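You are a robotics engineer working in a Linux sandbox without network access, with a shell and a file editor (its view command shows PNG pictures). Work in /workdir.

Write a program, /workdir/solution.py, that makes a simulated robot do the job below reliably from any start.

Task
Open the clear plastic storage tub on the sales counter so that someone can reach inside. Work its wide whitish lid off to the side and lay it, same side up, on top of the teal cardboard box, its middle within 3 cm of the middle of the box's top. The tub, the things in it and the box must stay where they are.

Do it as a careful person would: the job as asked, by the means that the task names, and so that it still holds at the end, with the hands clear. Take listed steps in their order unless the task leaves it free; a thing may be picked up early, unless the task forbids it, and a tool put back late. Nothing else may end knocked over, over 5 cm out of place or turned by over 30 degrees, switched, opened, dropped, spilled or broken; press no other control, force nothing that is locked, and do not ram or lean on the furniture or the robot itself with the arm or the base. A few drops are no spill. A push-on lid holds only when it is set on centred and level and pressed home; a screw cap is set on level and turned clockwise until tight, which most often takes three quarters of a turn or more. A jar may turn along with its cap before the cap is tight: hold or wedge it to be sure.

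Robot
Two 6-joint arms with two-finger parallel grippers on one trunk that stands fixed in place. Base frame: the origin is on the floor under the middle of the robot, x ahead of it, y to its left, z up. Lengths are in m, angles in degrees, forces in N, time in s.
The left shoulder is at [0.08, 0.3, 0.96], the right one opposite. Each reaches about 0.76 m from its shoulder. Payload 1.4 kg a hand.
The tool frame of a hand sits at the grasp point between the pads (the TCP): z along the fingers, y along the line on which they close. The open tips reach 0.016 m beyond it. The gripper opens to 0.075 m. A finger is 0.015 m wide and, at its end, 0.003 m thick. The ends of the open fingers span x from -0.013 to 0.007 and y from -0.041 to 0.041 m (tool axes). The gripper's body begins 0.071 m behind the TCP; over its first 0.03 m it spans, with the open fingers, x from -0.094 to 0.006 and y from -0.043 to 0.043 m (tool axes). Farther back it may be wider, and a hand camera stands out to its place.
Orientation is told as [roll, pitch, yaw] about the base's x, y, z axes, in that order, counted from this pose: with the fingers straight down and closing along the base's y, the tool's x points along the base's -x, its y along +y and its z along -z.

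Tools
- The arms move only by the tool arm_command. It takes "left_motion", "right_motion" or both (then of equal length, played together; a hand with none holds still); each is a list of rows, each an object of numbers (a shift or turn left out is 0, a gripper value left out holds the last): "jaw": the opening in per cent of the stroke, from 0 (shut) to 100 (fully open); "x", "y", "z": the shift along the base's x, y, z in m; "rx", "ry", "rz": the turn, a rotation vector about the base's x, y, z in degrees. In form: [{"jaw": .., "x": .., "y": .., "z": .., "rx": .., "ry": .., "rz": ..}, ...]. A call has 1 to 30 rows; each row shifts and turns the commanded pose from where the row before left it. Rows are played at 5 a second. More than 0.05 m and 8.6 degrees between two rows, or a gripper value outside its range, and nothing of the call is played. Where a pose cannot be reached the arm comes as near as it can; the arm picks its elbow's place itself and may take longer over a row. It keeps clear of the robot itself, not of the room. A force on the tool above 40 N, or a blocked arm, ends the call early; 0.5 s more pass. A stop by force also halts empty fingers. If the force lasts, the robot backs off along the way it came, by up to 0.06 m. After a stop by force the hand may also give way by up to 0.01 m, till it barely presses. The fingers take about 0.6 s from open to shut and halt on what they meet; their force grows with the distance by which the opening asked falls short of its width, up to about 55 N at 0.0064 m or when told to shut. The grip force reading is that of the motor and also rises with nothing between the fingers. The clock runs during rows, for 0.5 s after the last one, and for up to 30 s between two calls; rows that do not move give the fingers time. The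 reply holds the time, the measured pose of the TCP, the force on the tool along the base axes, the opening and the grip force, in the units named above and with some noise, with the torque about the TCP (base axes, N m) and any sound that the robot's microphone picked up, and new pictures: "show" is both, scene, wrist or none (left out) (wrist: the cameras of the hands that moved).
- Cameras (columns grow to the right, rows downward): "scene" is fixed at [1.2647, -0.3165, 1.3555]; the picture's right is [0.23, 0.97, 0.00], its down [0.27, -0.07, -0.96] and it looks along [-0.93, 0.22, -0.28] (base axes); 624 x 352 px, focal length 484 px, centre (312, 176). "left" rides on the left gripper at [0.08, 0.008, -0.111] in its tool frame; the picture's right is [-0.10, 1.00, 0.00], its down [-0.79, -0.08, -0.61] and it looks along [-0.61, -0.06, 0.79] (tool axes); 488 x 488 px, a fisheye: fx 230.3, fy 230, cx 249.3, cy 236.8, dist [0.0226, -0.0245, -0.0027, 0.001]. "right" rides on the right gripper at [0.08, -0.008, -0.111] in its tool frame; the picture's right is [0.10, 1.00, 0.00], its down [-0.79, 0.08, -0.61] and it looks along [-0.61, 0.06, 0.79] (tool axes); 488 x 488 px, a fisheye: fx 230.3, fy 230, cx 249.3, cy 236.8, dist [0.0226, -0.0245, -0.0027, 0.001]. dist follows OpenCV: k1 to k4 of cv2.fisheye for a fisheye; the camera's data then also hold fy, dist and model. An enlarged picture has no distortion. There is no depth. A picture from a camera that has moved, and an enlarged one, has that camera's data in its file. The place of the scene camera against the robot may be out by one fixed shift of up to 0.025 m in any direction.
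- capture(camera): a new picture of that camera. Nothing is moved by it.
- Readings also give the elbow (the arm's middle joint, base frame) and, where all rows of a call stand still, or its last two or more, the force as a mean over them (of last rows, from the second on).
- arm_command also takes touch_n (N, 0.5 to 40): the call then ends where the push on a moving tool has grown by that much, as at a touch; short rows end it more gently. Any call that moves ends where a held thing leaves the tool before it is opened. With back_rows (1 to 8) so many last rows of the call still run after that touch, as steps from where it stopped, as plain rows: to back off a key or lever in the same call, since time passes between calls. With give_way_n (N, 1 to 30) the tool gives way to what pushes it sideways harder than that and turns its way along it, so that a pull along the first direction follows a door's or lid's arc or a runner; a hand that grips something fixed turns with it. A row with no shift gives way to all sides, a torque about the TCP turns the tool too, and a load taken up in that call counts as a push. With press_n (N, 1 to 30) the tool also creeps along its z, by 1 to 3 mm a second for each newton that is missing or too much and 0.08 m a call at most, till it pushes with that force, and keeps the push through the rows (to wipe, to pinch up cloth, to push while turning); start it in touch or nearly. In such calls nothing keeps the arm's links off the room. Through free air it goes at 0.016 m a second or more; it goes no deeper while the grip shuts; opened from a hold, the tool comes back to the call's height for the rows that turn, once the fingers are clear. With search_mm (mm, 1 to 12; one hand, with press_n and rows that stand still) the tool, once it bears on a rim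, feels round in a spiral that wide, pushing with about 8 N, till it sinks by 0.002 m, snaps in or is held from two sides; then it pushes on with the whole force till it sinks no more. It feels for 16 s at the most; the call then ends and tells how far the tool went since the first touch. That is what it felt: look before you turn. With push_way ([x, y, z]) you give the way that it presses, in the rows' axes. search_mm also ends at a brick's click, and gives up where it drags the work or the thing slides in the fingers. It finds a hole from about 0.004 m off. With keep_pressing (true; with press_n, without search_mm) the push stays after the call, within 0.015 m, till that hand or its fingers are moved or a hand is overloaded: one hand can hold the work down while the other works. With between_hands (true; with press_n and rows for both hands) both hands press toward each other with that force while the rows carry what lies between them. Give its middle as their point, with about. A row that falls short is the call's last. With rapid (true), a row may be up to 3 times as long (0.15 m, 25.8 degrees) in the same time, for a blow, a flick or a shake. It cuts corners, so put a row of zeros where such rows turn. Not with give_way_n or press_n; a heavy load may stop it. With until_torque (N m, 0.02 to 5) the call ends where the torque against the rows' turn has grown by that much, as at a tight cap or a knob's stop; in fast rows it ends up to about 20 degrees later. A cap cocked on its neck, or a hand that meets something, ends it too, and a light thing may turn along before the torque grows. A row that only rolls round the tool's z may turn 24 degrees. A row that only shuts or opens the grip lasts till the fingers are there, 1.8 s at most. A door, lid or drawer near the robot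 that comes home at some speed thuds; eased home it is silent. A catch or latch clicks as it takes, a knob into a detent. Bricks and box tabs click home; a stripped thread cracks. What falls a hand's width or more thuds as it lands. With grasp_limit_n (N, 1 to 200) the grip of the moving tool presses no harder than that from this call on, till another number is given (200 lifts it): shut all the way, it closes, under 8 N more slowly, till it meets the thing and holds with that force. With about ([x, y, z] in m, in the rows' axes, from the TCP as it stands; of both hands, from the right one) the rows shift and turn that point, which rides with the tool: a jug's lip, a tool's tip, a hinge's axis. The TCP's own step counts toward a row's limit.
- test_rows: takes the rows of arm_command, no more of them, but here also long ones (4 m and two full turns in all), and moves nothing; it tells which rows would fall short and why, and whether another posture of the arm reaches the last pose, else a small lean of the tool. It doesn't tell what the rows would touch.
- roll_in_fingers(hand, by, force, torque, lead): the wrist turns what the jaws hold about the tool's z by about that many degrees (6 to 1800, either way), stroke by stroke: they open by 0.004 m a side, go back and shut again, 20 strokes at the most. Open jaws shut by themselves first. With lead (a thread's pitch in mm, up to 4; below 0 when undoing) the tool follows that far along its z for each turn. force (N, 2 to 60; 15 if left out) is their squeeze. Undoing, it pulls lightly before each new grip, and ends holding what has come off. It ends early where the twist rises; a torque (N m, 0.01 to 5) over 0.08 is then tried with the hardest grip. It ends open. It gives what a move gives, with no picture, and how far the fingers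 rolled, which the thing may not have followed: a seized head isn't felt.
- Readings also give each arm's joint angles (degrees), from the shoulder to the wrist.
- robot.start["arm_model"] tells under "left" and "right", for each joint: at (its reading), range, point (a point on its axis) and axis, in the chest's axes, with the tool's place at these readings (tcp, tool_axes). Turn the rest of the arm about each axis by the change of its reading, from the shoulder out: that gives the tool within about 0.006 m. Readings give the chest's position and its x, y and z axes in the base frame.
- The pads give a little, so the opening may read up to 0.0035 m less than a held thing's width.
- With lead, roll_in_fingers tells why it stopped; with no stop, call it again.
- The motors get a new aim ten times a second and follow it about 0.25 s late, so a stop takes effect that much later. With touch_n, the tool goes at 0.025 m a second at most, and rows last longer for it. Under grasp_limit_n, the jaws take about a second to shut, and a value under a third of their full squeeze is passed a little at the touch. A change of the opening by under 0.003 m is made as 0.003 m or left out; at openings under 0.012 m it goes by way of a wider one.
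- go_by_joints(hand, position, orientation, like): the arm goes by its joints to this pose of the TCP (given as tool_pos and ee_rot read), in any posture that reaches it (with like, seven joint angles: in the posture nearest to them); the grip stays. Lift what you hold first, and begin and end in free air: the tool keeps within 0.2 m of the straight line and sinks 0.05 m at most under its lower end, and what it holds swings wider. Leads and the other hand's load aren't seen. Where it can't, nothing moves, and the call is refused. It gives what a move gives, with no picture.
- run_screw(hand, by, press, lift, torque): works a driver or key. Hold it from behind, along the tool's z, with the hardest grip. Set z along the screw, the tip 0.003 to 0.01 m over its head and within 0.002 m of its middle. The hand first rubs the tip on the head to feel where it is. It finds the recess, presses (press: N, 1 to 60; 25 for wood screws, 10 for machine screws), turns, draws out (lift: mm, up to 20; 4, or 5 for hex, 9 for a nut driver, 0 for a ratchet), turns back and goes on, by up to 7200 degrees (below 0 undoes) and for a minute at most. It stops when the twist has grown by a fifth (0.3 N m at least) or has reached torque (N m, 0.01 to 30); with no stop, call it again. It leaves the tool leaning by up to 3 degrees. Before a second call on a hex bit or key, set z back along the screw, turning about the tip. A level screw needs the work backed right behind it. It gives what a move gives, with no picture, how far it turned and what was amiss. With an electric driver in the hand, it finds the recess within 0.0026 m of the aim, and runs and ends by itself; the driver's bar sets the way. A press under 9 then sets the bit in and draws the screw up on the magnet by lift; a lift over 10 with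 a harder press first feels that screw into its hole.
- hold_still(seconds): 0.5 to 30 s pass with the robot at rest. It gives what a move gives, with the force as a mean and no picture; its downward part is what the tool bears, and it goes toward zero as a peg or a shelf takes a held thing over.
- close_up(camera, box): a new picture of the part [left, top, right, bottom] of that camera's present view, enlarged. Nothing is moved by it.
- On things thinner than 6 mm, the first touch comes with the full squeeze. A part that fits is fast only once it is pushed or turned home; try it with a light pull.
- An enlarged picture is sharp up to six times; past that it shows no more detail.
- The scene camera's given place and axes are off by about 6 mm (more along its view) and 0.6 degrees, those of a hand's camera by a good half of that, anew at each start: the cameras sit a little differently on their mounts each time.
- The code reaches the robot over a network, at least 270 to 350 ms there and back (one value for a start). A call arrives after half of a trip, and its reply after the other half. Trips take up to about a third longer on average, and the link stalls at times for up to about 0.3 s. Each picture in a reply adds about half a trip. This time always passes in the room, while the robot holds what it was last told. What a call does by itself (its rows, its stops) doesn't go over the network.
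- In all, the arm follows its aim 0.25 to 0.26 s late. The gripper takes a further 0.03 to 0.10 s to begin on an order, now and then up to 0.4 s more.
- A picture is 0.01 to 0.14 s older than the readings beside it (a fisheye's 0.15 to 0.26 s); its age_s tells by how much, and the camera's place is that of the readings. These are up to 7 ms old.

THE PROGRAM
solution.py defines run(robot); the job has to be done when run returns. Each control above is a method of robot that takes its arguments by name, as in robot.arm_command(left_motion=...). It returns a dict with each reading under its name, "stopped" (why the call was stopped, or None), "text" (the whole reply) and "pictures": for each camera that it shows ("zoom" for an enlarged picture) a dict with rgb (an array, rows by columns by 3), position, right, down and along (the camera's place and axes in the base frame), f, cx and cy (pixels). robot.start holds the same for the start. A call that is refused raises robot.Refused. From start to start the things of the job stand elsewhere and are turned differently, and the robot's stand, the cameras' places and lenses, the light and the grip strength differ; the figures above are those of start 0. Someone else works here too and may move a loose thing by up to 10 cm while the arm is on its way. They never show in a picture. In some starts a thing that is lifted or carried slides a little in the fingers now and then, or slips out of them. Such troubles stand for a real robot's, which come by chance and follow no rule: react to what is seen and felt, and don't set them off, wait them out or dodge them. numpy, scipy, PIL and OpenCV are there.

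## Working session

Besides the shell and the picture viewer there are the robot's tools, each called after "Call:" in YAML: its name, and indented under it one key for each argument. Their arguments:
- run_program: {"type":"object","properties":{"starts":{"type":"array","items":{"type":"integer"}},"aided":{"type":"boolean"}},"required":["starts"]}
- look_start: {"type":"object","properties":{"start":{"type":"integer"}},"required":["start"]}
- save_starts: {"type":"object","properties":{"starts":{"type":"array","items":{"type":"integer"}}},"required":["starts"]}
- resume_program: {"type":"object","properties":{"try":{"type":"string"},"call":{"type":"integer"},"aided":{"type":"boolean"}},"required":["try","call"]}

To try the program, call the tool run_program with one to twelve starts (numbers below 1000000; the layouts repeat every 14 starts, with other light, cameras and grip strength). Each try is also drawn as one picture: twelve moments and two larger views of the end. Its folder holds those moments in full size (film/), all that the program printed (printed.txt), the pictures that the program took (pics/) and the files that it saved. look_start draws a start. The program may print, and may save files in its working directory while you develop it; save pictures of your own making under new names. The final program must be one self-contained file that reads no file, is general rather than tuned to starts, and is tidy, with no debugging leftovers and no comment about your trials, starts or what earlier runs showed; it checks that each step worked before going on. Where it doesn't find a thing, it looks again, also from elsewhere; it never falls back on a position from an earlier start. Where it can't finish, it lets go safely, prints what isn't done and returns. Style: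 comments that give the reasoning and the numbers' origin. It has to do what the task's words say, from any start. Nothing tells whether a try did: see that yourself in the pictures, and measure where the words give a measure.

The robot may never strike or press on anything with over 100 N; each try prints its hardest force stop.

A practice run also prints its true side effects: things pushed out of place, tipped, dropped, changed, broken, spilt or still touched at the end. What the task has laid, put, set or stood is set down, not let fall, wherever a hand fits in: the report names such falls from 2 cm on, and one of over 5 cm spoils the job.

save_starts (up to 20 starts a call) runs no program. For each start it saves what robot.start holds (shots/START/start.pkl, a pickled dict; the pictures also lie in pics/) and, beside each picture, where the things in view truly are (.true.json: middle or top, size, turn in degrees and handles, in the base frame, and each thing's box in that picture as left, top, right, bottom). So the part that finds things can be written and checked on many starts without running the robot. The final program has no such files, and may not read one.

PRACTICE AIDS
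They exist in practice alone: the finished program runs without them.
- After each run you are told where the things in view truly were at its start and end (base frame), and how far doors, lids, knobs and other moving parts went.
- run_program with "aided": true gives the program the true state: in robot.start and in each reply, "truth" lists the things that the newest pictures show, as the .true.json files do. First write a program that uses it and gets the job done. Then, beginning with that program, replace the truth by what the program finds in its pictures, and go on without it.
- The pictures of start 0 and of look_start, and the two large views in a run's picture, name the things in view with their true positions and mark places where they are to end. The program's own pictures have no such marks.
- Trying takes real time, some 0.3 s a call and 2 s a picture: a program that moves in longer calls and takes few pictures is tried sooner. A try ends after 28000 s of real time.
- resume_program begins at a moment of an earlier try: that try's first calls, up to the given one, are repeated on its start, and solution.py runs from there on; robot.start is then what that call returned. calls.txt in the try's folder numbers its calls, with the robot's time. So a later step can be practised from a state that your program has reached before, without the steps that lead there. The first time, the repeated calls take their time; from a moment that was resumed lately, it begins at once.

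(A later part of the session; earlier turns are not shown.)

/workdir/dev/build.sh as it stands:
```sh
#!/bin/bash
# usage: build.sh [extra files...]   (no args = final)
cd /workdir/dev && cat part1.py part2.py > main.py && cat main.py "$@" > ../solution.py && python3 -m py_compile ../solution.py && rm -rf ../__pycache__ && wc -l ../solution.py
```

Call:
run_program:
  starts: [6085,6095,6046,6080,6126,6116,6099,6017,6135,6075,6132,6035]
  aided: false

```text
start 6085: the program ran to its end; ended at 128 s after 66 calls; force stops 0; side effects: none; picture: runs/037_start6085/film.png
truly, at the start (base frame, m): storage tub lid middle [0.55, 0.15, 1.035], turned -90.0 degrees; quiz game box middle [0.537, -0.113, 0.975], turned 43.0 degrees; calculator middle [0.45, 0.366, 0.93], turned -85.0 degrees; clear storage tub middle [0.55, 0.15, 0.975], turned -90.0 degrees; bandana middle [0.481, -0.691, 0.92], its own corners [[0.336, -0.544, 0.921], [0.333, -0.825, 0.921], [0.617, -0.833, 0.921], [0.62, -0.551, 0.921]], 100% lying open; till cash drawer middle [0.345, 0.7, 0.956], slid to 0.0 (shut 0.0, open 0.3)
truly, at the end (base frame, m): storage tub lid middle [0.544, -0.123, 1.035], turned -94.0 degrees; quiz game box middle [0.537, -0.113, 0.975], turned 43.0 degrees; till cash key middle [0.297, 0.581, 1.074], slid to -0.0 (shut 0.0, open 0.002); calculator middle [0.45, 0.366, 0.93], turned -85.0 degrees; desk sign middle [0.592, 0.167, 0.988], turned -95.0 degrees; bandana middle [0.481, -0.691, 0.92], its own corners [[0.336, -0.544, 0.921], [0.333, -0.825, 0.921], [0.617, -0.833, 0.921], [0.62, -0.551, 0.921]], 100% lying open; clear storage tub middle [0.55, 0.15, 0.975], turned -90.0 degrees
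truly, parts that move: till cash drawer slides from 0 (shut) to 300 (open) mm: 0 at the start, 0 to 0 on the way, 0 at the end; till cash key slides from 0 (shut) to 2 (open) mm: -0 at the start, -0 to -0 on the way, -0 at the end; till void key slides from 0 (shut) to 2 (open) mm: -0 at the start, -0 to -0 on the way, -0 at the end
Done: the lid lies on the box, 10 mm from its middle.

start 6095: the program ran to its end; ended at 131 s after 69 calls; force stops 0; side effects: none; picture: runs/037_start6095/film.png
truly, at the start (base frame, m): storage tub lid middle [0.6, 0.2, 1.035], turned -90.0 degrees; quiz game box middle [0.603, -0.039, 0.975], turned -165.0 degrees; calculator middle [0.539, 0.46, 0.93], turned -85.0 degrees; clear storage tub middle [0.6, 0.2, 0.975], turned -90.0 degrees; bandana middle [0.531, -0.641, 0.92], its own corners [[0.386, -0.494, 0.921], [0.383, -0.775, 0.921], [0.667, -0.783, 0.921], [0.67, -0.501, 0.921]], 100% lying open
truly, at the end (base frame, m): storage tub lid middle [0.602, -0.047, 1.035], turned -90.0 degrees; quiz game box middle [0.603, -0.039, 0.975], turned -165.0 degrees; wooden block middle [0.583, 0.238, 0.979], turned -92.0 degrees; calculator middle [0.539, 0.46, 0.93], turned -85.0 degrees; wooden block middle [0.581, 0.207, 0.979], turned -92.0 degrees; bandana middle [0.531, -0.641, 0.92], its own corners [[0.386, -0.494, 0.921], [0.383, -0.775, 0.921], [0.667, -0.783, 0.921], [0.67, -0.501, 0.921]], 100% lying open; desk sign middle [0.642, 0.217, 0.988], turned -95.0 degrees; clear storage tub middle [0.6, 0.2, 0.975], turned -90.0 degrees
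truly, parts that move: till void key slides from 0 (shut) to 2 (open) mm: -0 at the start, -0 to -0 on the way, -0 at the end; till cash key slides from 0 (shut) to 2 (open) mm: -0 at the start, -0 to -0 on the way, -0 at the end; till five key slides from 0 (shut) to 2 (open) mm: -0 at the start, -0 to -0 on the way, -0 at the end; till one key slides from 0 (shut) to 2 (open) mm: -0 at the start, -0 to -0 on the way, -0 at the end
Done: the lid lies on the box, 8 mm from its middle.

start 6046: the program ran to its end; ended at 131 s after 67 calls; force stops 0; side effects: none; picture: runs/037_start6046/film.png
truly, at the start (base frame, m): storage tub lid middle [0.55, 0.2, 1.035], turned -90.0 degrees; quiz game box middle [0.587, -0.07, 0.975], turned 161.0 degrees; calculator middle [0.372, 0.46, 0.93], turned -85.0 degrees; clear storage tub middle [0.55, 0.2, 0.975], turned -90.0 degrees; bandana middle [0.481, -0.641, 0.92], its own corners [[0.336, -0.494, 0.921], [0.333, -0.775, 0.921], [0.617, -0.783, 0.921], [0.62, -0.501, 0.921]], 100% lying open
truly, at the end (base frame, m): storage tub lid middle [0.589, -0.067, 1.035], turned -126.0 degrees; quiz game box middle [0.587, -0.07, 0.975], turned 161.0 degrees; wooden block middle [0.533, 0.238, 0.979], turned -92.0 degrees; calculator middle [0.372, 0.46, 0.93], turned -85.0 degrees; wooden block middle [0.531, 0.207, 0.979], turned -92.0 degrees; desk sign middle [0.592, 0.217, 0.988], turned -95.0 degrees; bandana middle [0.481, -0.641, 0.92], its own corners [[0.336, -0.494, 0.921], [0.333, -0.775, 0.921], [0.617, -0.783, 0.921], [0.62, -0.501, 0.921]], 100% lying open; clear storage tub middle [0.55, 0.2, 0.975], turned -90.0 degrees; card stack middle [0.55, 0.22, 0.945], turned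 -90.0 degrees; note block middle [0.55, 0.135, 0.949], turned -90.0 degrees
Done: the lid lies on the box, 3 mm from its middle.

start 6080: the program ran to its end; ended at 129 s after 65 calls; force stops 0; side effects: none; picture: runs/037_start6080/film.png
truly, at the start (base frame, m): storage tub lid middle [0.6, 0.15, 1.035], turned -90.0 degrees; quiz game box middle [0.597, -0.272, 0.975], turned -139.0 degrees; calculator middle [0.5, 0.38, 0.93], turned -85.0 degrees; till void key middle [0.416, 0.581, 1.096], slid to -0.0 (shut 0.0, open 0.002); clear storage tub middle [0.6, 0.15, 0.975], turned -90.0 degrees; bandana middle [0.531, -0.691, 0.92], its own corners [[0.386, -0.544, 0.921], [0.383, -0.825, 0.921], [0.667, -0.833, 0.921], [0.67, -0.551, 0.921]], 100% lying open; till cash drawer middle [0.395, 0.7, 0.956], slid to 0.0 (shut 0.0, open 0.3)
truly, at the end (base frame, m): storage tub lid middle [0.599, -0.273, 1.035], turned -98.0 degrees; quiz game box middle [0.597, -0.272, 0.975], turned -139.0 degrees; calculator middle [0.5, 0.38, 0.93], turned -85.0 degrees; wooden block middle [0.583, 0.188, 0.979], turned -92.0 degrees; wooden block middle [0.581, 0.157, 0.979], turned -92.0 degrees; desk sign middle [0.642, 0.167, 0.988], turned -95.0 degrees; clear storage tub middle [0.6, 0.15, 0.975], turned -90.0 degrees; bandana middle [0.531, -0.691, 0.92], its own corners [[0.386, -0.544, 0.921], [0.383, -0.825, 0.921], [0.667, -0.833, 0.921], [0.67, -0.551, 0.921]], 100% lying open
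truly, parts that move: till void key slides from 0 (shut) to 2 (open) mm: -0 at the start, -0 to -0 on the way, -0 at the end; till cash drawer slides from 0 (shut) to 300 (open) mm: 0 at the start, 0 to 0 on the way, 0 at the end
Done: the lid lies on the box, 1 mm from its middle.

start 6126: the program ran to its end; ended at 155 s after 75 calls; force stops 0; side effects: none; picture: runs/037_start6126/film.png
truly, at the start (base frame, m): storage tub lid middle [0.55, 0.15, 1.035], turned -90.0 degrees; quiz game box middle [0.567, -0.215, 0.975], turned -56.0 degrees; calculator middle [0.385, 0.41, 0.93], turned -85.0 degrees; clear storage tub middle [0.55, 0.15, 0.975], turned -90.0 degrees; bandana middle [0.481, -0.691, 0.92], its own corners [[0.336, -0.544, 0.921], [0.333, -0.825, 0.921], [0.617, -0.833, 0.921], [0.62, -0.551, 0.921]], 100% lying open; till cash drawer middle [0.345, 0.7, 0.956], slid to 0.0 (shut 0.0, open 0.3)
truly, at the end (base frame, m): storage tub lid middle [0.561, -0.221, 1.035], turned -102.0 degrees; quiz game box middle [0.567, -0.215, 0.975], turned -56.0 degrees; calculator middle [0.385, 0.41, 0.93], turned -85.0 degrees; wooden block middle [0.533, 0.188, 0.979], turned -92.0 degrees; wooden block middle [0.531, 0.157, 0.979], turned -92.0 degrees; desk sign middle [0.592, 0.167, 0.988], turned -95.0 degrees; card stack middle [0.55, 0.17, 0.945], turned -90.0 degrees; bandana middle [0.481, -0.691, 0.92], its own corners [[0.336, -0.544, 0.921], [0.333, -0.825, 0.921], [0.617, -0.833, 0.921], [0.62, -0.551, 0.921]], 100% lying open; clear storage tub middle [0.55, 0.15, 0.975], turned -90.0 degrees
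truly, parts that move: till cash drawer slides from 0 (shut) to 300 (open) mm: 0 at the start, 0 to 0 on the way, 0 at the end
Done: the lid lies on the box, 10 mm from its middle.

start 6116: the program ran to its end; ended at 138 s after 70 calls; force stops 0; side effects: none; picture: runs/037_start6116/film.png
truly, at the start (base frame, m): storage tub lid middle [0.55, 0.2, 1.035], turned -90.0 degrees; quiz game box middle [0.587, -0.07, 0.975], turned 161.0 degrees; calculator middle [0.372, 0.46, 0.93], turned -85.0 degrees; clear storage tub middle [0.55, 0.2, 0.975], turned -90.0 degrees; bandana middle [0.481, -0.641, 0.92], its own corners [[0.336, -0.494, 0.921], [0.333, -0.775, 0.921], [0.617, -0.783, 0.921], [0.62, -0.501, 0.921]], 100% lying open
truly, at the end (base frame, m): storage tub lid middle [0.585, -0.07, 1.035], turned -126.0 degrees; quiz game box middle [0.587, -0.07, 0.975], turned 161.0 degrees; wooden block middle [0.533, 0.238, 0.979], turned -92.0 degrees; wooden block middle [0.531, 0.207, 0.979], turned -92.0 degrees; desk sign middle [0.592, 0.217, 0.988], turned -95.0 degrees; bandana middle [0.481, -0.641, 0.92], its own corners [[0.336, -0.494, 0.921], [0.333, -0.775, 0.921], [0.617, -0.783, 0.921], [0.62, -0.501, 0.921]], 100% lying open; clear storage tub middle [0.55, 0.2, 0.975], turned -90.0 degrees; card stack middle [0.55, 0.22, 0.945], turned -90.0 degrees; note block middle [0.55, 0.135, 0.949], turned -90.0 degrees
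Done: the lid lies on the box, 1 mm from its middle.

start 6099: the program ran to its end; ended at 127 s after 69 calls; force stops 0; side effects: none; picture: runs/037_start6099/film.png
truly, at the start (base frame, m): storage tub lid middle [0.55, 0.15, 1.035], turned -90.0 degrees; quiz game box middle [0.537, -0.113, 0.975], turned 43.0 degrees; calculator middle [0.45, 0.366, 0.93], turned -85.0 degrees; clear storage tub middle [0.55, 0.15, 0.975], turned -90.0 degrees; bandana middle [0.481, -0.691, 0.92], its own corners [[0.336, -0.544, 0.921], [0.333, -0.825, 0.921], [0.617, -0.833, 0.921], [0.62, -0.551, 0.921]], 100% lying open; till cash drawer middle [0.345, 0.7, 0.956], slid to 0.0 (shut 0.0, open 0.3)
truly, at the end (base frame, m): storage tub lid middle [0.54, -0.11, 1.035], turned -95.0 degrees; quiz game box middle [0.537, -0.113, 0.975], turned 43.0 degrees; calculator middle [0.45, 0.366, 0.93], turned -85.0 degrees; wooden block middle [0.533, 0.188, 0.979], turned -92.0 degrees; wooden block middle [0.531, 0.157, 0.979], turned -92.0 degrees; desk sign middle [0.592, 0.167, 0.988], turned -95.0 degrees; bandana middle [0.481, -0.691, 0.92], its own corners [[0.336, -0.544, 0.921], [0.333, -0.825, 0.921], [0.617, -0.833, 0.921], [0.62, -0.551, 0.921]], 100% lying open; clear storage tub middle [0.55, 0.15, 0.975], turned -90.0 degrees
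truly, parts that move: till cash drawer slides from 0 (shut) to 300 (open) mm: 0 at the start, 0 to 0 on the way, 0 at the end
Done: the lid lies on the box, 3 mm from its middle.

start 6017: the program ran to its end; ended at 141 s after 71 calls; force stops 0; side effects: none; picture: runs/037_start6017/film.png
truly, at the start (base frame, m): storage tub lid middle [0.55, 0.15, 1.035], turned -90.0 degrees; quiz game box middle [0.445, -0.103, 0.975], turned -93.0 degrees; calculator middle [0.39, 0.41, 0.93], turned -85.0 degrees; clear storage tub middle [0.55, 0.15, 0.975], turned -90.0 degrees; bandana middle [0.481, -0.691, 0.92], its own corners [[0.336, -0.544, 0.921], [0.333, -0.825, 0.921], [0.617, -0.833, 0.921], [0.62, -0.551, 0.921]], 100% lying open; till cash drawer middle [0.345, 0.7, 0.956], slid to 0.0 (shut 0.0, open 0.3)
truly, at the end (base frame, m): storage tub lid middle [0.443, -0.107, 1.035], turned -66.0 degrees; quiz game box middle [0.445, -0.103, 0.975], turned -93.0 degrees; calculator middle [0.39, 0.41, 0.93], turned -85.0 degrees; wooden block middle [0.533, 0.188, 0.979], turned -92.0 degrees; wooden block middle [0.531, 0.157, 0.979], turned -92.0 degrees; desk sign middle [0.592, 0.167, 0.988], turned -95.0 degrees; clear storage tub middle [0.55, 0.15, 0.975], turned -90.0 degrees; bandana middle [0.481, -0.691, 0.92], its own corners [[0.336, -0.544, 0.921], [0.333, -0.825, 0.921], [0.617, -0.833, 0.921], [0.62, -0.551, 0.921]], 100% lying open
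truly, parts that move: till cash drawer slides from 0 (shut) to 300 (open) mm: 0 at the start, 0 to 0 on the way, 0 at the end
Done: the lid lies on the box, 5 mm from its middle.

start 6135: the program ran to its end; ended at 131 s after 64 calls; force stops 0; side effects: none; picture: runs/037_start6135/film.png
truly, at the start (base frame, m): storage tub lid middle [0.55, 0.15, 1.035], turned -90.0 degrees; quiz game box middle [0.556, -0.137, 0.975], turned 93.0 degrees; calculator middle [0.49, 0.41, 0.93], turned -85.0 degrees; till void key middle [0.366, 0.581, 1.096], slid to -0.0 (shut 0.0, open 0.002); clear storage tub middle [0.55, 0.15, 0.975], turned -90.0 degrees; bandana middle [0.481, -0.691, 0.92], its own corners [[0.336, -0.544, 0.921], [0.333, -0.825, 0.921], [0.617, -0.833, 0.921], [0.62, -0.551, 0.921]], 100% lying open; till cash drawer middle [0.345, 0.7, 0.956], slid to 0.0 (shut 0.0, open 0.3)
truly, at the end (base frame, m): storage tub lid middle [0.554, -0.139, 1.035], turned -74.0 degrees; quiz game box middle [0.556, -0.137, 0.975], turned 93.0 degrees; calculator middle [0.49, 0.41, 0.93], turned -85.0 degrees; wooden block middle [0.533, 0.188, 0.979], turned -92.0 degrees; wooden block middle [0.531, 0.157, 0.979], turned -92.0 degrees; desk sign middle [0.592, 0.167, 0.988], turned -95.0 degrees; bandana middle [0.481, -0.691, 0.92], its own corners [[0.336, -0.544, 0.921], [0.333, -0.825, 0.921], [0.617, -0.833, 0.921], [0.62, -0.551, 0.921]], 100% lying open; clear storage tub middle [0.55, 0.15, 0.975], turned -90.0 degrees
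truly, parts that move: till void key slides from 0 (shut) to 2 (open) mm: -0 at the start, -0 to -0 on the way, -0 at the end; till cash drawer slides from 0 (shut) to 300 (open) mm: 0 at the start, 0 to 0 on the way, 0 at the end
Done: the lid lies on the box, 3 mm from its middle.

start 6075: the program ran to its end; ended at 136 s after 69 calls; force stops 0; side effects: none; picture: runs/037_start6075/film.png
truly, at the start (base frame, m): storage tub lid middle [0.55, 0.2, 1.035], turned -90.0 degrees; quiz game box middle [0.608, -0.109, 0.975], turned 83.0 degrees; calculator middle [0.386, 0.46, 0.93], turned -85.0 degrees; clear storage tub middle [0.55, 0.2, 0.975], turned -90.0 degrees; bandana middle [0.481, -0.641, 0.92], its own corners [[0.336, -0.494, 0.921], [0.333, -0.775, 0.921], [0.617, -0.783, 0.921], [0.62, -0.501, 0.921]], 100% lying open
truly, at the end (base frame, m): storage tub lid middle [0.606, -0.109, 1.035], turned -83.0 degrees; quiz game box middle [0.608, -0.109, 0.975], turned 82.0 degrees; till cash key middle [0.297, 0.631, 1.074], slid to -0.0 (shut 0.0, open 0.002); calculator middle [0.386, 0.46, 0.93], turned -85.0 degrees; wooden block middle [0.533, 0.238, 0.979], turned -92.0 degrees; wooden block middle [0.531, 0.207, 0.979], turned -92.0 degrees; bandana middle [0.481, -0.641, 0.92], its own corners [[0.336, -0.494, 0.921], [0.333, -0.775, 0.921], [0.617, -0.783, 0.921], [0.62, -0.501, 0.921]], 100% lying open; desk sign middle [0.592, 0.217, 0.988], turned -95.0 degrees; clear storage tub middle [0.55, 0.2, 0.975], turned -90.0 degrees
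truly, parts that move: till void key slides from 0 (shut) to 2 (open) mm: -0 at the start, -0 to -0 on the way, -0 at the end; till cash key slides from 0 (shut) to 2 (open) mm: -0 at the start, -0 to -0 on the way, -0 at the end
Done: the lid lies on the box, 2 mm from its middle.

start 6132: the program ran to its end; ended at 188 s after 106 calls; force stops 0; side effects: none; picture: runs/037_start6132/film.png
truly, at the start (base frame, m): storage tub lid middle [0.55, 0.15, 1.035], turned -90.0 degrees; quiz game box middle [0.584, -0.079, 0.975], turned 30.0 degrees; clear storage tub middle [0.55, 0.15, 0.975], turned -90.0 degrees; calculator middle [0.56, 0.41, 0.93], turned -85.0 degrees; bandana middle [0.481, -0.691, 0.92], its own corners [[0.336, -0.544, 0.921], [0.333, -0.825, 0.921], [0.617, -0.833, 0.921], [0.62, -0.551, 0.921]], 100% lying open; till cash drawer middle [0.345, 0.7, 0.956], slid to 0.0 (shut 0.0, open 0.3)
truly, at the end (base frame, m): storage tub lid middle [0.595, -0.095, 1.035], turned -89.0 degrees; quiz game box middle [0.584, -0.079, 0.975], turned 30.0 degrees; till cash key middle [0.297, 0.581, 1.074], slid to -0.0 (shut 0.0, open 0.002); wooden block middle [0.533, 0.188, 0.979], turned -92.0 degrees; calculator middle [0.56, 0.41, 0.93], turned -85.0 degrees; desk sign middle [0.592, 0.167, 0.988], turned -95.0 degrees; clear storage tub middle [0.55, 0.15, 0.975], turned -90.0 degrees; bandana middle [0.481, -0.691, 0.92], its own corners [[0.336, -0.544, 0.921], [0.333, -0.825, 0.921], [0.617, -0.833, 0.921], [0.62, -0.551, 0.921]], 100% lying open
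truly, parts that move: till cash drawer slides from 0 (shut) to 300 (open) mm: 0 at the start, 0 to 0 on the way, 0 at the end; till cash key slides from 0 (shut) to 2 (open) mm: -0 at the start, -0 to -0 on the way, -0 at the end; till void key slides from 0 (shut) to 2 (open) mm: -0 at the start, -0 to -0 on the way, -0 at the end
Done: the lid lies on the box, 18 mm from its middle.

start 6035: the program ran to its end; ended at 125 s after 64 calls; force stops 0; side effects: none; picture: runs/037_start6035/film.png
truly, at the start (base frame, m): storage tub lid middle [0.55, 0.15, 1.035], turned -90.0 degrees; quiz game box middle [0.571, -0.126, 0.975], turned -142.0 degrees; calculator middle [0.355, 0.41, 0.93], turned -85.0 degrees; clear storage tub middle [0.55, 0.15, 0.975], turned -90.0 degrees; bandana middle [0.481, -0.691, 0.92], its own corners [[0.336, -0.544, 0.921], [0.333, -0.825, 0.921], [0.617, -0.833, 0.921], [0.62, -0.551, 0.921]], 100% lying open; till cash drawer middle [0.345, 0.7, 0.956], slid to 0.0 (shut 0.0, open 0.3)
truly, at the end (base frame, m): storage tub lid middle [0.573, -0.124, 1.035], turned -94.0 degrees; quiz game box middle [0.571, -0.126, 0.975], turned -142.0 degrees; calculator middle [0.355, 0.41, 0.93], turned -85.0 degrees; wooden block middle [0.533, 0.188, 0.979], turned -92.0 degrees; wooden block middle [0.531, 0.157, 0.979], turned -92.0 degrees; desk sign middle [0.592, 0.167, 0.988], turned -95.0 degrees; card stack middle [0.55, 0.17, 0.945], turned -90.0 degrees; clear storage tub middle [0.55, 0.15, 0.975], turned -90.0 degrees; bandana middle [0.481, -0.691, 0.92], its own corners [[0.336, -0.544, 0.921], [0.333, -0.825, 0.921], [0.617, -0.833, 0.921], [0.62, -0.551, 0.921]], 100% lying open
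truly, parts that move: till cash drawer slides from 0 (shut) to 300 (open) mm: 0 at the start, 0 to 0 on the way, 0 at the end; till void key slides from 0 (shut) to 2 (open) mm: -0 at the start, -0 to -0 on the way, -0 at the end; till cash key slides from 0 (shut) to 2 (open) mm: -0 at the start, -0 to -0 on the way, -0 at the end
Done: the lid lies on the box, 4 mm from its middle.
```

```bash
cd /workdir; cat runs/037_start6132/printed.txt; cut -c1-170 runs/037_start6132/calls.txt | sed -n 30,110p; cat runs/037_start6132/pics/000_scene.json
```

```text
Done: the lid lies on the box, 18 mm from its middle.
30 64.1 s arm_command
31 64.4 s close_up
32 67.6 s arm_command
33 67.9 s close_up
34 71.7 s arm_command
35 72.7 s arm_command
36 73.9 s arm_command
37 75.1 s arm_command
38 77.4 s arm_command
39 78.8 s arm_command
40 79.1 s close_up
41 81.2 s close_up
42 82.9 s close_up
43 87.7 s arm_command
44 88.7 s arm_command
45 89.0 s close_up
46 91.0 s close_up
47 93.7 s arm_command
48 94.0 s close_up
49 96.0 s close_up
50 98.6 s arm_command
51 99.8 s arm_command
52 101.0 s arm_command
53 102.3 s arm_command
54 103.5 s arm_command
55 103.8 s close_up
56 105.7 s close_up
57 108.1 s arm_command
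58 109.5 s arm_command
59 110.5 s arm_command
60 113.0 s arm_command
61 115.0 s arm_command
62 118.0 s arm_command
63 118.3 s close_up
64 119.9 s close_up
65 121.5 s close_up
66 125.6 s arm_command
67 125.9 s capture
68 126.4 s close_up
69 129.1 s close_up
70 132.6 s arm_command
71 132.9 s close_up
72 135.9 s arm_command
73 136.2 s close_up
74 139.8 s arm_command
75 140.8 s arm_command
76 142.0 s arm_command
77 143.2 s arm_command
78 145.4 s arm_command
79 146.7 s arm_command
80 147.1 s close_up
81 148.8 s close_up
82 150.3 s close_up
83 152.7 s arm_command
84 153.7 s arm_command
85 154.0 s close_up
86 155.7 s close_up
87 158.1 s arm_command
88 159.1 s arm_command
89 159.4 s close_up
90 161.3 s close_up
91 163.9 s arm_command
92 165.1 s arm_command
93 166.3 s arm_command
94 166.6 s close_up
95 168.6 s close_up
96 170.8 s arm_command
97 172.2 s arm_command
98 173.2 s arm_command
99 175.6 s arm_command
100 177.4 s arm_command
101 180.5 s arm_command
102 180.8 s close_up
103 182.4 s capture
104 184.1 s close_up
105 185.7 s close_up
106 187.2 s close_up
{"position": [0.9711, -0.7713, 1.2701], "right": [0.7154, 0.6987, 0.0], "down": [0.118, -0.1208, -0.9856], "along": [-0.6887, 0.7051, -0.1689], "f": 483.6, "cx": 312.0, "cy": 176.0, "age_s": 0.037}
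```

View /workdir/runs/037_start6132/film.png

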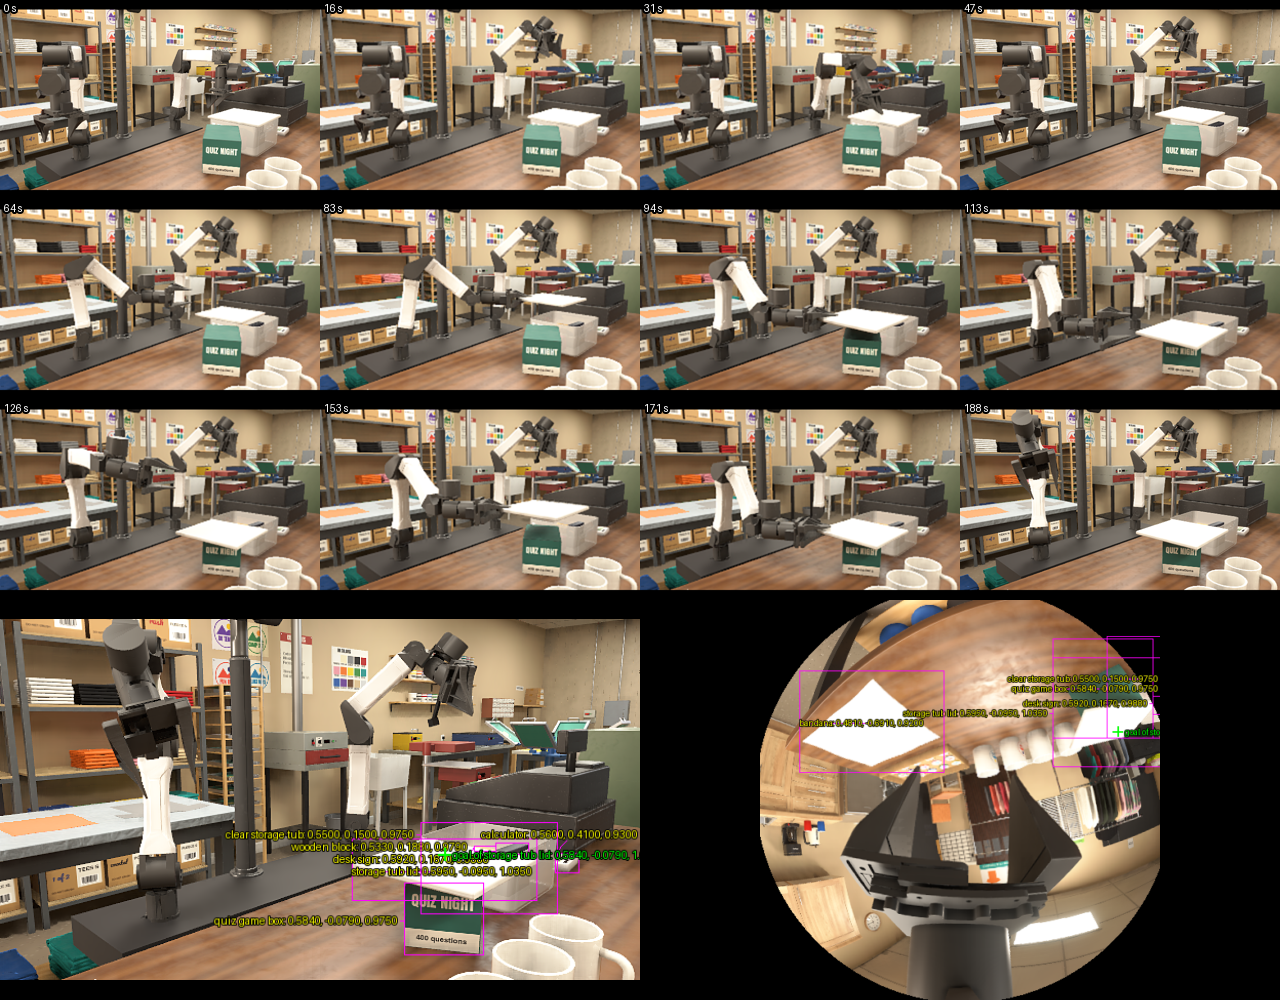

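```bash
cd /workdir/dev && ./build.sh wrap.py; cat wrap.py
```

```text
1192 ../solution.py


# ======================= development wrapper =======================
import builtins, pickle, time, traceback, sys
np.set_printoptions(precision=4, suppress=True, linewidth=220)
LOG = []
TRUTH = {}
CLOCK = [0.0]
NAMES = {'lid': ('storage tub lid', 90), 'box': ('quiz game box', 0), 'tub': ('clear storage tub', 90), 'rim': ('clear storage tub', 90)}
def log(*a): LOG.append(f"[{CLOCK[0]:6.1f}] " + ' '.join(map(str, a)))
def print(*a):
    log('PRINT', *a); builtins.print(f"[{CLOCK[0]:.0f}]", *a)
def tr_text():
    return ' | '.join(f"{k} {TRUTH[n]['centre']} {TRUTH[n]['yaw']} {TRUTH[n].get('tilt')}" for k, (n, _) in NAMES.items() if n in TRUTH and k != 'rim')
def caller():
    f = sys._getframe(2); names = []
    while f and len(names) < 9:
        n = f.f_code.co_name
        if n not in ('<lambda>', 'wrapped', 'call', '<genexpr>', '<listcomp>'): names.append(n)
        if n in ('run',): break
        f = f.f_back
    return '<'.join(n for n in names if n not in ('play', 'run', 'advance', 'ask'))
class Spy:
    def __init__(s, robot):
        s._r = robot; s.start = robot.start; s.Refused = robot.Refused
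        for t in robot.start.get('truth', []): TRUTH[t['name']] = t
        s.pics = []
    def __getattr__(s, name):
        def call(**k):
            who = caller()
            r = getattr(s._r, name)(**k)
            for t in r.get('truth', []): TRUTH[t['name']] = t
            CLOCK[0] = r.get('time_s', CLOCK[0])
            if name == 'arm_command':
                h = 'left' if 'left_motion' in k else 'right'; rows = k[h + '_motion']
                d = np.sum([[q.get(a, 0) for a in ('x', 'y', 'z')] for q in rows], 0)
                extra = [x for x in r['text'].split('\n') if not x.startswith(('left_', 'right_', 'chest', 'time_s')) and 'allow a turn' not in x]
                log(f"{h[0]} {who} n{len(rows)} d{np.round(d*1000)} jaw {rows[-1].get('jaw')} ->", r[h + '_tool_pos'], r[h + '_ee_rot'], 'F', r[h + '_contact_force'], 'gap', r[h + '_finger_gap'], ('!! ' + str(extra)) if extra else '')
            else:
                log(name, k, who, tr_text())
                s.pics.append((len(LOG), who, r['pictures'], dict(TRUTH)))
            return r
        return call
_locate = locate
def locate(view, expected, spread, others=()):
    t0 = time.process_time()
    out = _locate(view, expected, spread, others)
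    b = out[0]; n, dy = NAMES[b.kind.name]
    err = ''
    if n in TRUTH: err = f"err {np.round((b.pos-TRUTH[n]['centre'])*1000,1)} {(b.yaw-TRUTH[n]['yaw']-dy+90)%180-90:.1f}"
    log(f"   locate {b.kind.name} {'fish' if view.fisheye is not None else view.size} score {b.score:.2f} pos {b.pos} yaw {b.yaw:.1f} tilt {b.tilt:.1f} from-exp {np.round((b.pos-expected.pos)*1000,1)} {err} ({time.process_time()-t0:.1f}s)")
    return out
_correct = Arm.correct
def correct(s, e):
    _correct(s, e); log('   correct', s.hand, np.round(s.offset * 1000, 1), np.round(turn_of(s.twist), 1))
Arm.correct = correct
def watch(name):
    orig = getattr(Job, name)
    def wrapped(s):
        was = s.tub; orig(s)
        if norm(was.pos - s.tub.pos) > 1e-4: print('tub CHANGED', was.pos, s.tub.pos, round(s.tub.yaw, 1))
    setattr(Job, name, wrapped)
watch('look_at_lid'); watch('look_at_open_tub')
_hollow = hollow
def hollow(view, lid):
    h = _hollow(view, lid)
    if h: print('HOLLOW', lid.pos, round(lid.score, 2))
    return h
_run = run
def run(robot):
    spy = Spy(robot)
    try:
        _run(spy)
    except Exception:
        print('CRASH', traceback.format_exc()[-900:])
    finally:
        open('log.txt', 'w').write('\n'.join(LOG) + '\n')
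        pickle.dump(spy.pics, open('data.pkl', 'wb'))
```

Call:
run_program:
  starts: [6132,6085]
  aided: true

```text
start 6132: the program ran to its end; ended at 330 s after 194 calls; force stops 0; side effects: none; picture: runs/038_start6132/film.png
truly, at the start (base frame, m): storage tub lid middle [0.55, 0.15, 1.035], turned -90.0 degrees; quiz game box middle [0.584, -0.079, 0.975], turned 30.0 degrees; clear storage tub middle [0.55, 0.15, 0.975], turned -90.0 degrees; calculator middle [0.56, 0.41, 0.93], turned -85.0 degrees; bandana middle [0.481, -0.691, 0.92], its own corners [[0.336, -0.544, 0.921], [0.333, -0.825, 0.921], [0.617, -0.833, 0.921], [0.62, -0.551, 0.921]], 100% lying open; till cash drawer middle [0.345, 0.7, 0.956], slid to 0.0 (shut 0.0, open 0.3)
truly, at the end (base frame, m): storage tub lid middle [0.59, -0.092, 1.035], turned -90.0 degrees; quiz game box middle [0.584, -0.079, 0.975], turned 30.0 degrees; till cash key middle [0.297, 0.581, 1.074], slid to -0.0 (shut 0.0, open 0.002); wooden block middle [0.533, 0.188, 0.979], turned -92.0 degrees; calculator middle [0.56, 0.41, 0.93], turned -85.0 degrees; desk sign middle [0.592, 0.167, 0.988], turned -95.0 degrees; bandana middle [0.481, -0.691, 0.92], its own corners [[0.336, -0.544, 0.921], [0.333, -0.825, 0.921], [0.617, -0.833, 0.921], [0.62, -0.551, 0.921]], 100% lying open; clear storage tub middle [0.55, 0.15, 0.975], turned -90.0 degrees
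truly, parts that move: till cash drawer slides from 0 (shut) to 300 (open) mm: 0 at the start, 0 to 0 on the way, 0 at the end; till cash key slides from 0 (shut) to 2 (open) mm: -0 at the start, -0 to -0 on the way, -0 at the end; till void key slides from 0 (shut) to 2 (open) mm: -0 at the start, -0 to -0 on the way, -0 at the end
[326] Done: the lid lies on the box, 13 mm from its middle.

start 6085: the program ran to its end; ended at 127 s after 66 calls; force stops 0; side effects: none; picture: runs/038_start6085/film.png
truly, at the start (base frame, m): storage tub lid middle [0.55, 0.15, 1.035], turned -90.0 degrees; quiz game box middle [0.537, -0.113, 0.975], turned 43.0 degrees; calculator middle [0.45, 0.366, 0.93], turned -85.0 degrees; clear storage tub middle [0.55, 0.15, 0.975], turned -90.0 degrees; bandana middle [0.481, -0.691, 0.92], its own corners [[0.336, -0.544, 0.921], [0.333, -0.825, 0.921], [0.617, -0.833, 0.921], [0.62, -0.551, 0.921]], 100% lying open; till cash drawer middle [0.345, 0.7, 0.956], slid to 0.0 (shut 0.0, open 0.3)
truly, at the end (base frame, m): storage tub lid middle [0.544, -0.121, 1.035], turned -95.0 degrees; quiz game box middle [0.537, -0.113, 0.975], turned 43.0 degrees; till cash key middle [0.297, 0.581, 1.074], slid to -0.0 (shut 0.0, open 0.002); calculator middle [0.45, 0.366, 0.93], turned -85.0 degrees; desk sign middle [0.592, 0.167, 0.988], turned -95.0 degrees; bandana middle [0.481, -0.691, 0.92], its own corners [[0.336, -0.544, 0.921], [0.333, -0.825, 0.921], [0.617, -0.833, 0.921], [0.62, -0.551, 0.921]], 100% lying open; clear storage tub middle [0.55, 0.15, 0.975], turned -90.0 degrees
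truly, parts that move: till cash drawer slides from 0 (shut) to 300 (open) mm: 0 at the start, 0 to 0 on the way, 0 at the end; till cash key slides from 0 (shut) to 2 (open) mm: -0 at the start, -0 to -0 on the way, -0 at the end; till void key slides from 0 (shut) to 2 (open) mm: -0 at the start, -0 to -0 on the way, -0 at the end
[122] Done: the lid lies on the box, 9 mm from its middle.
```

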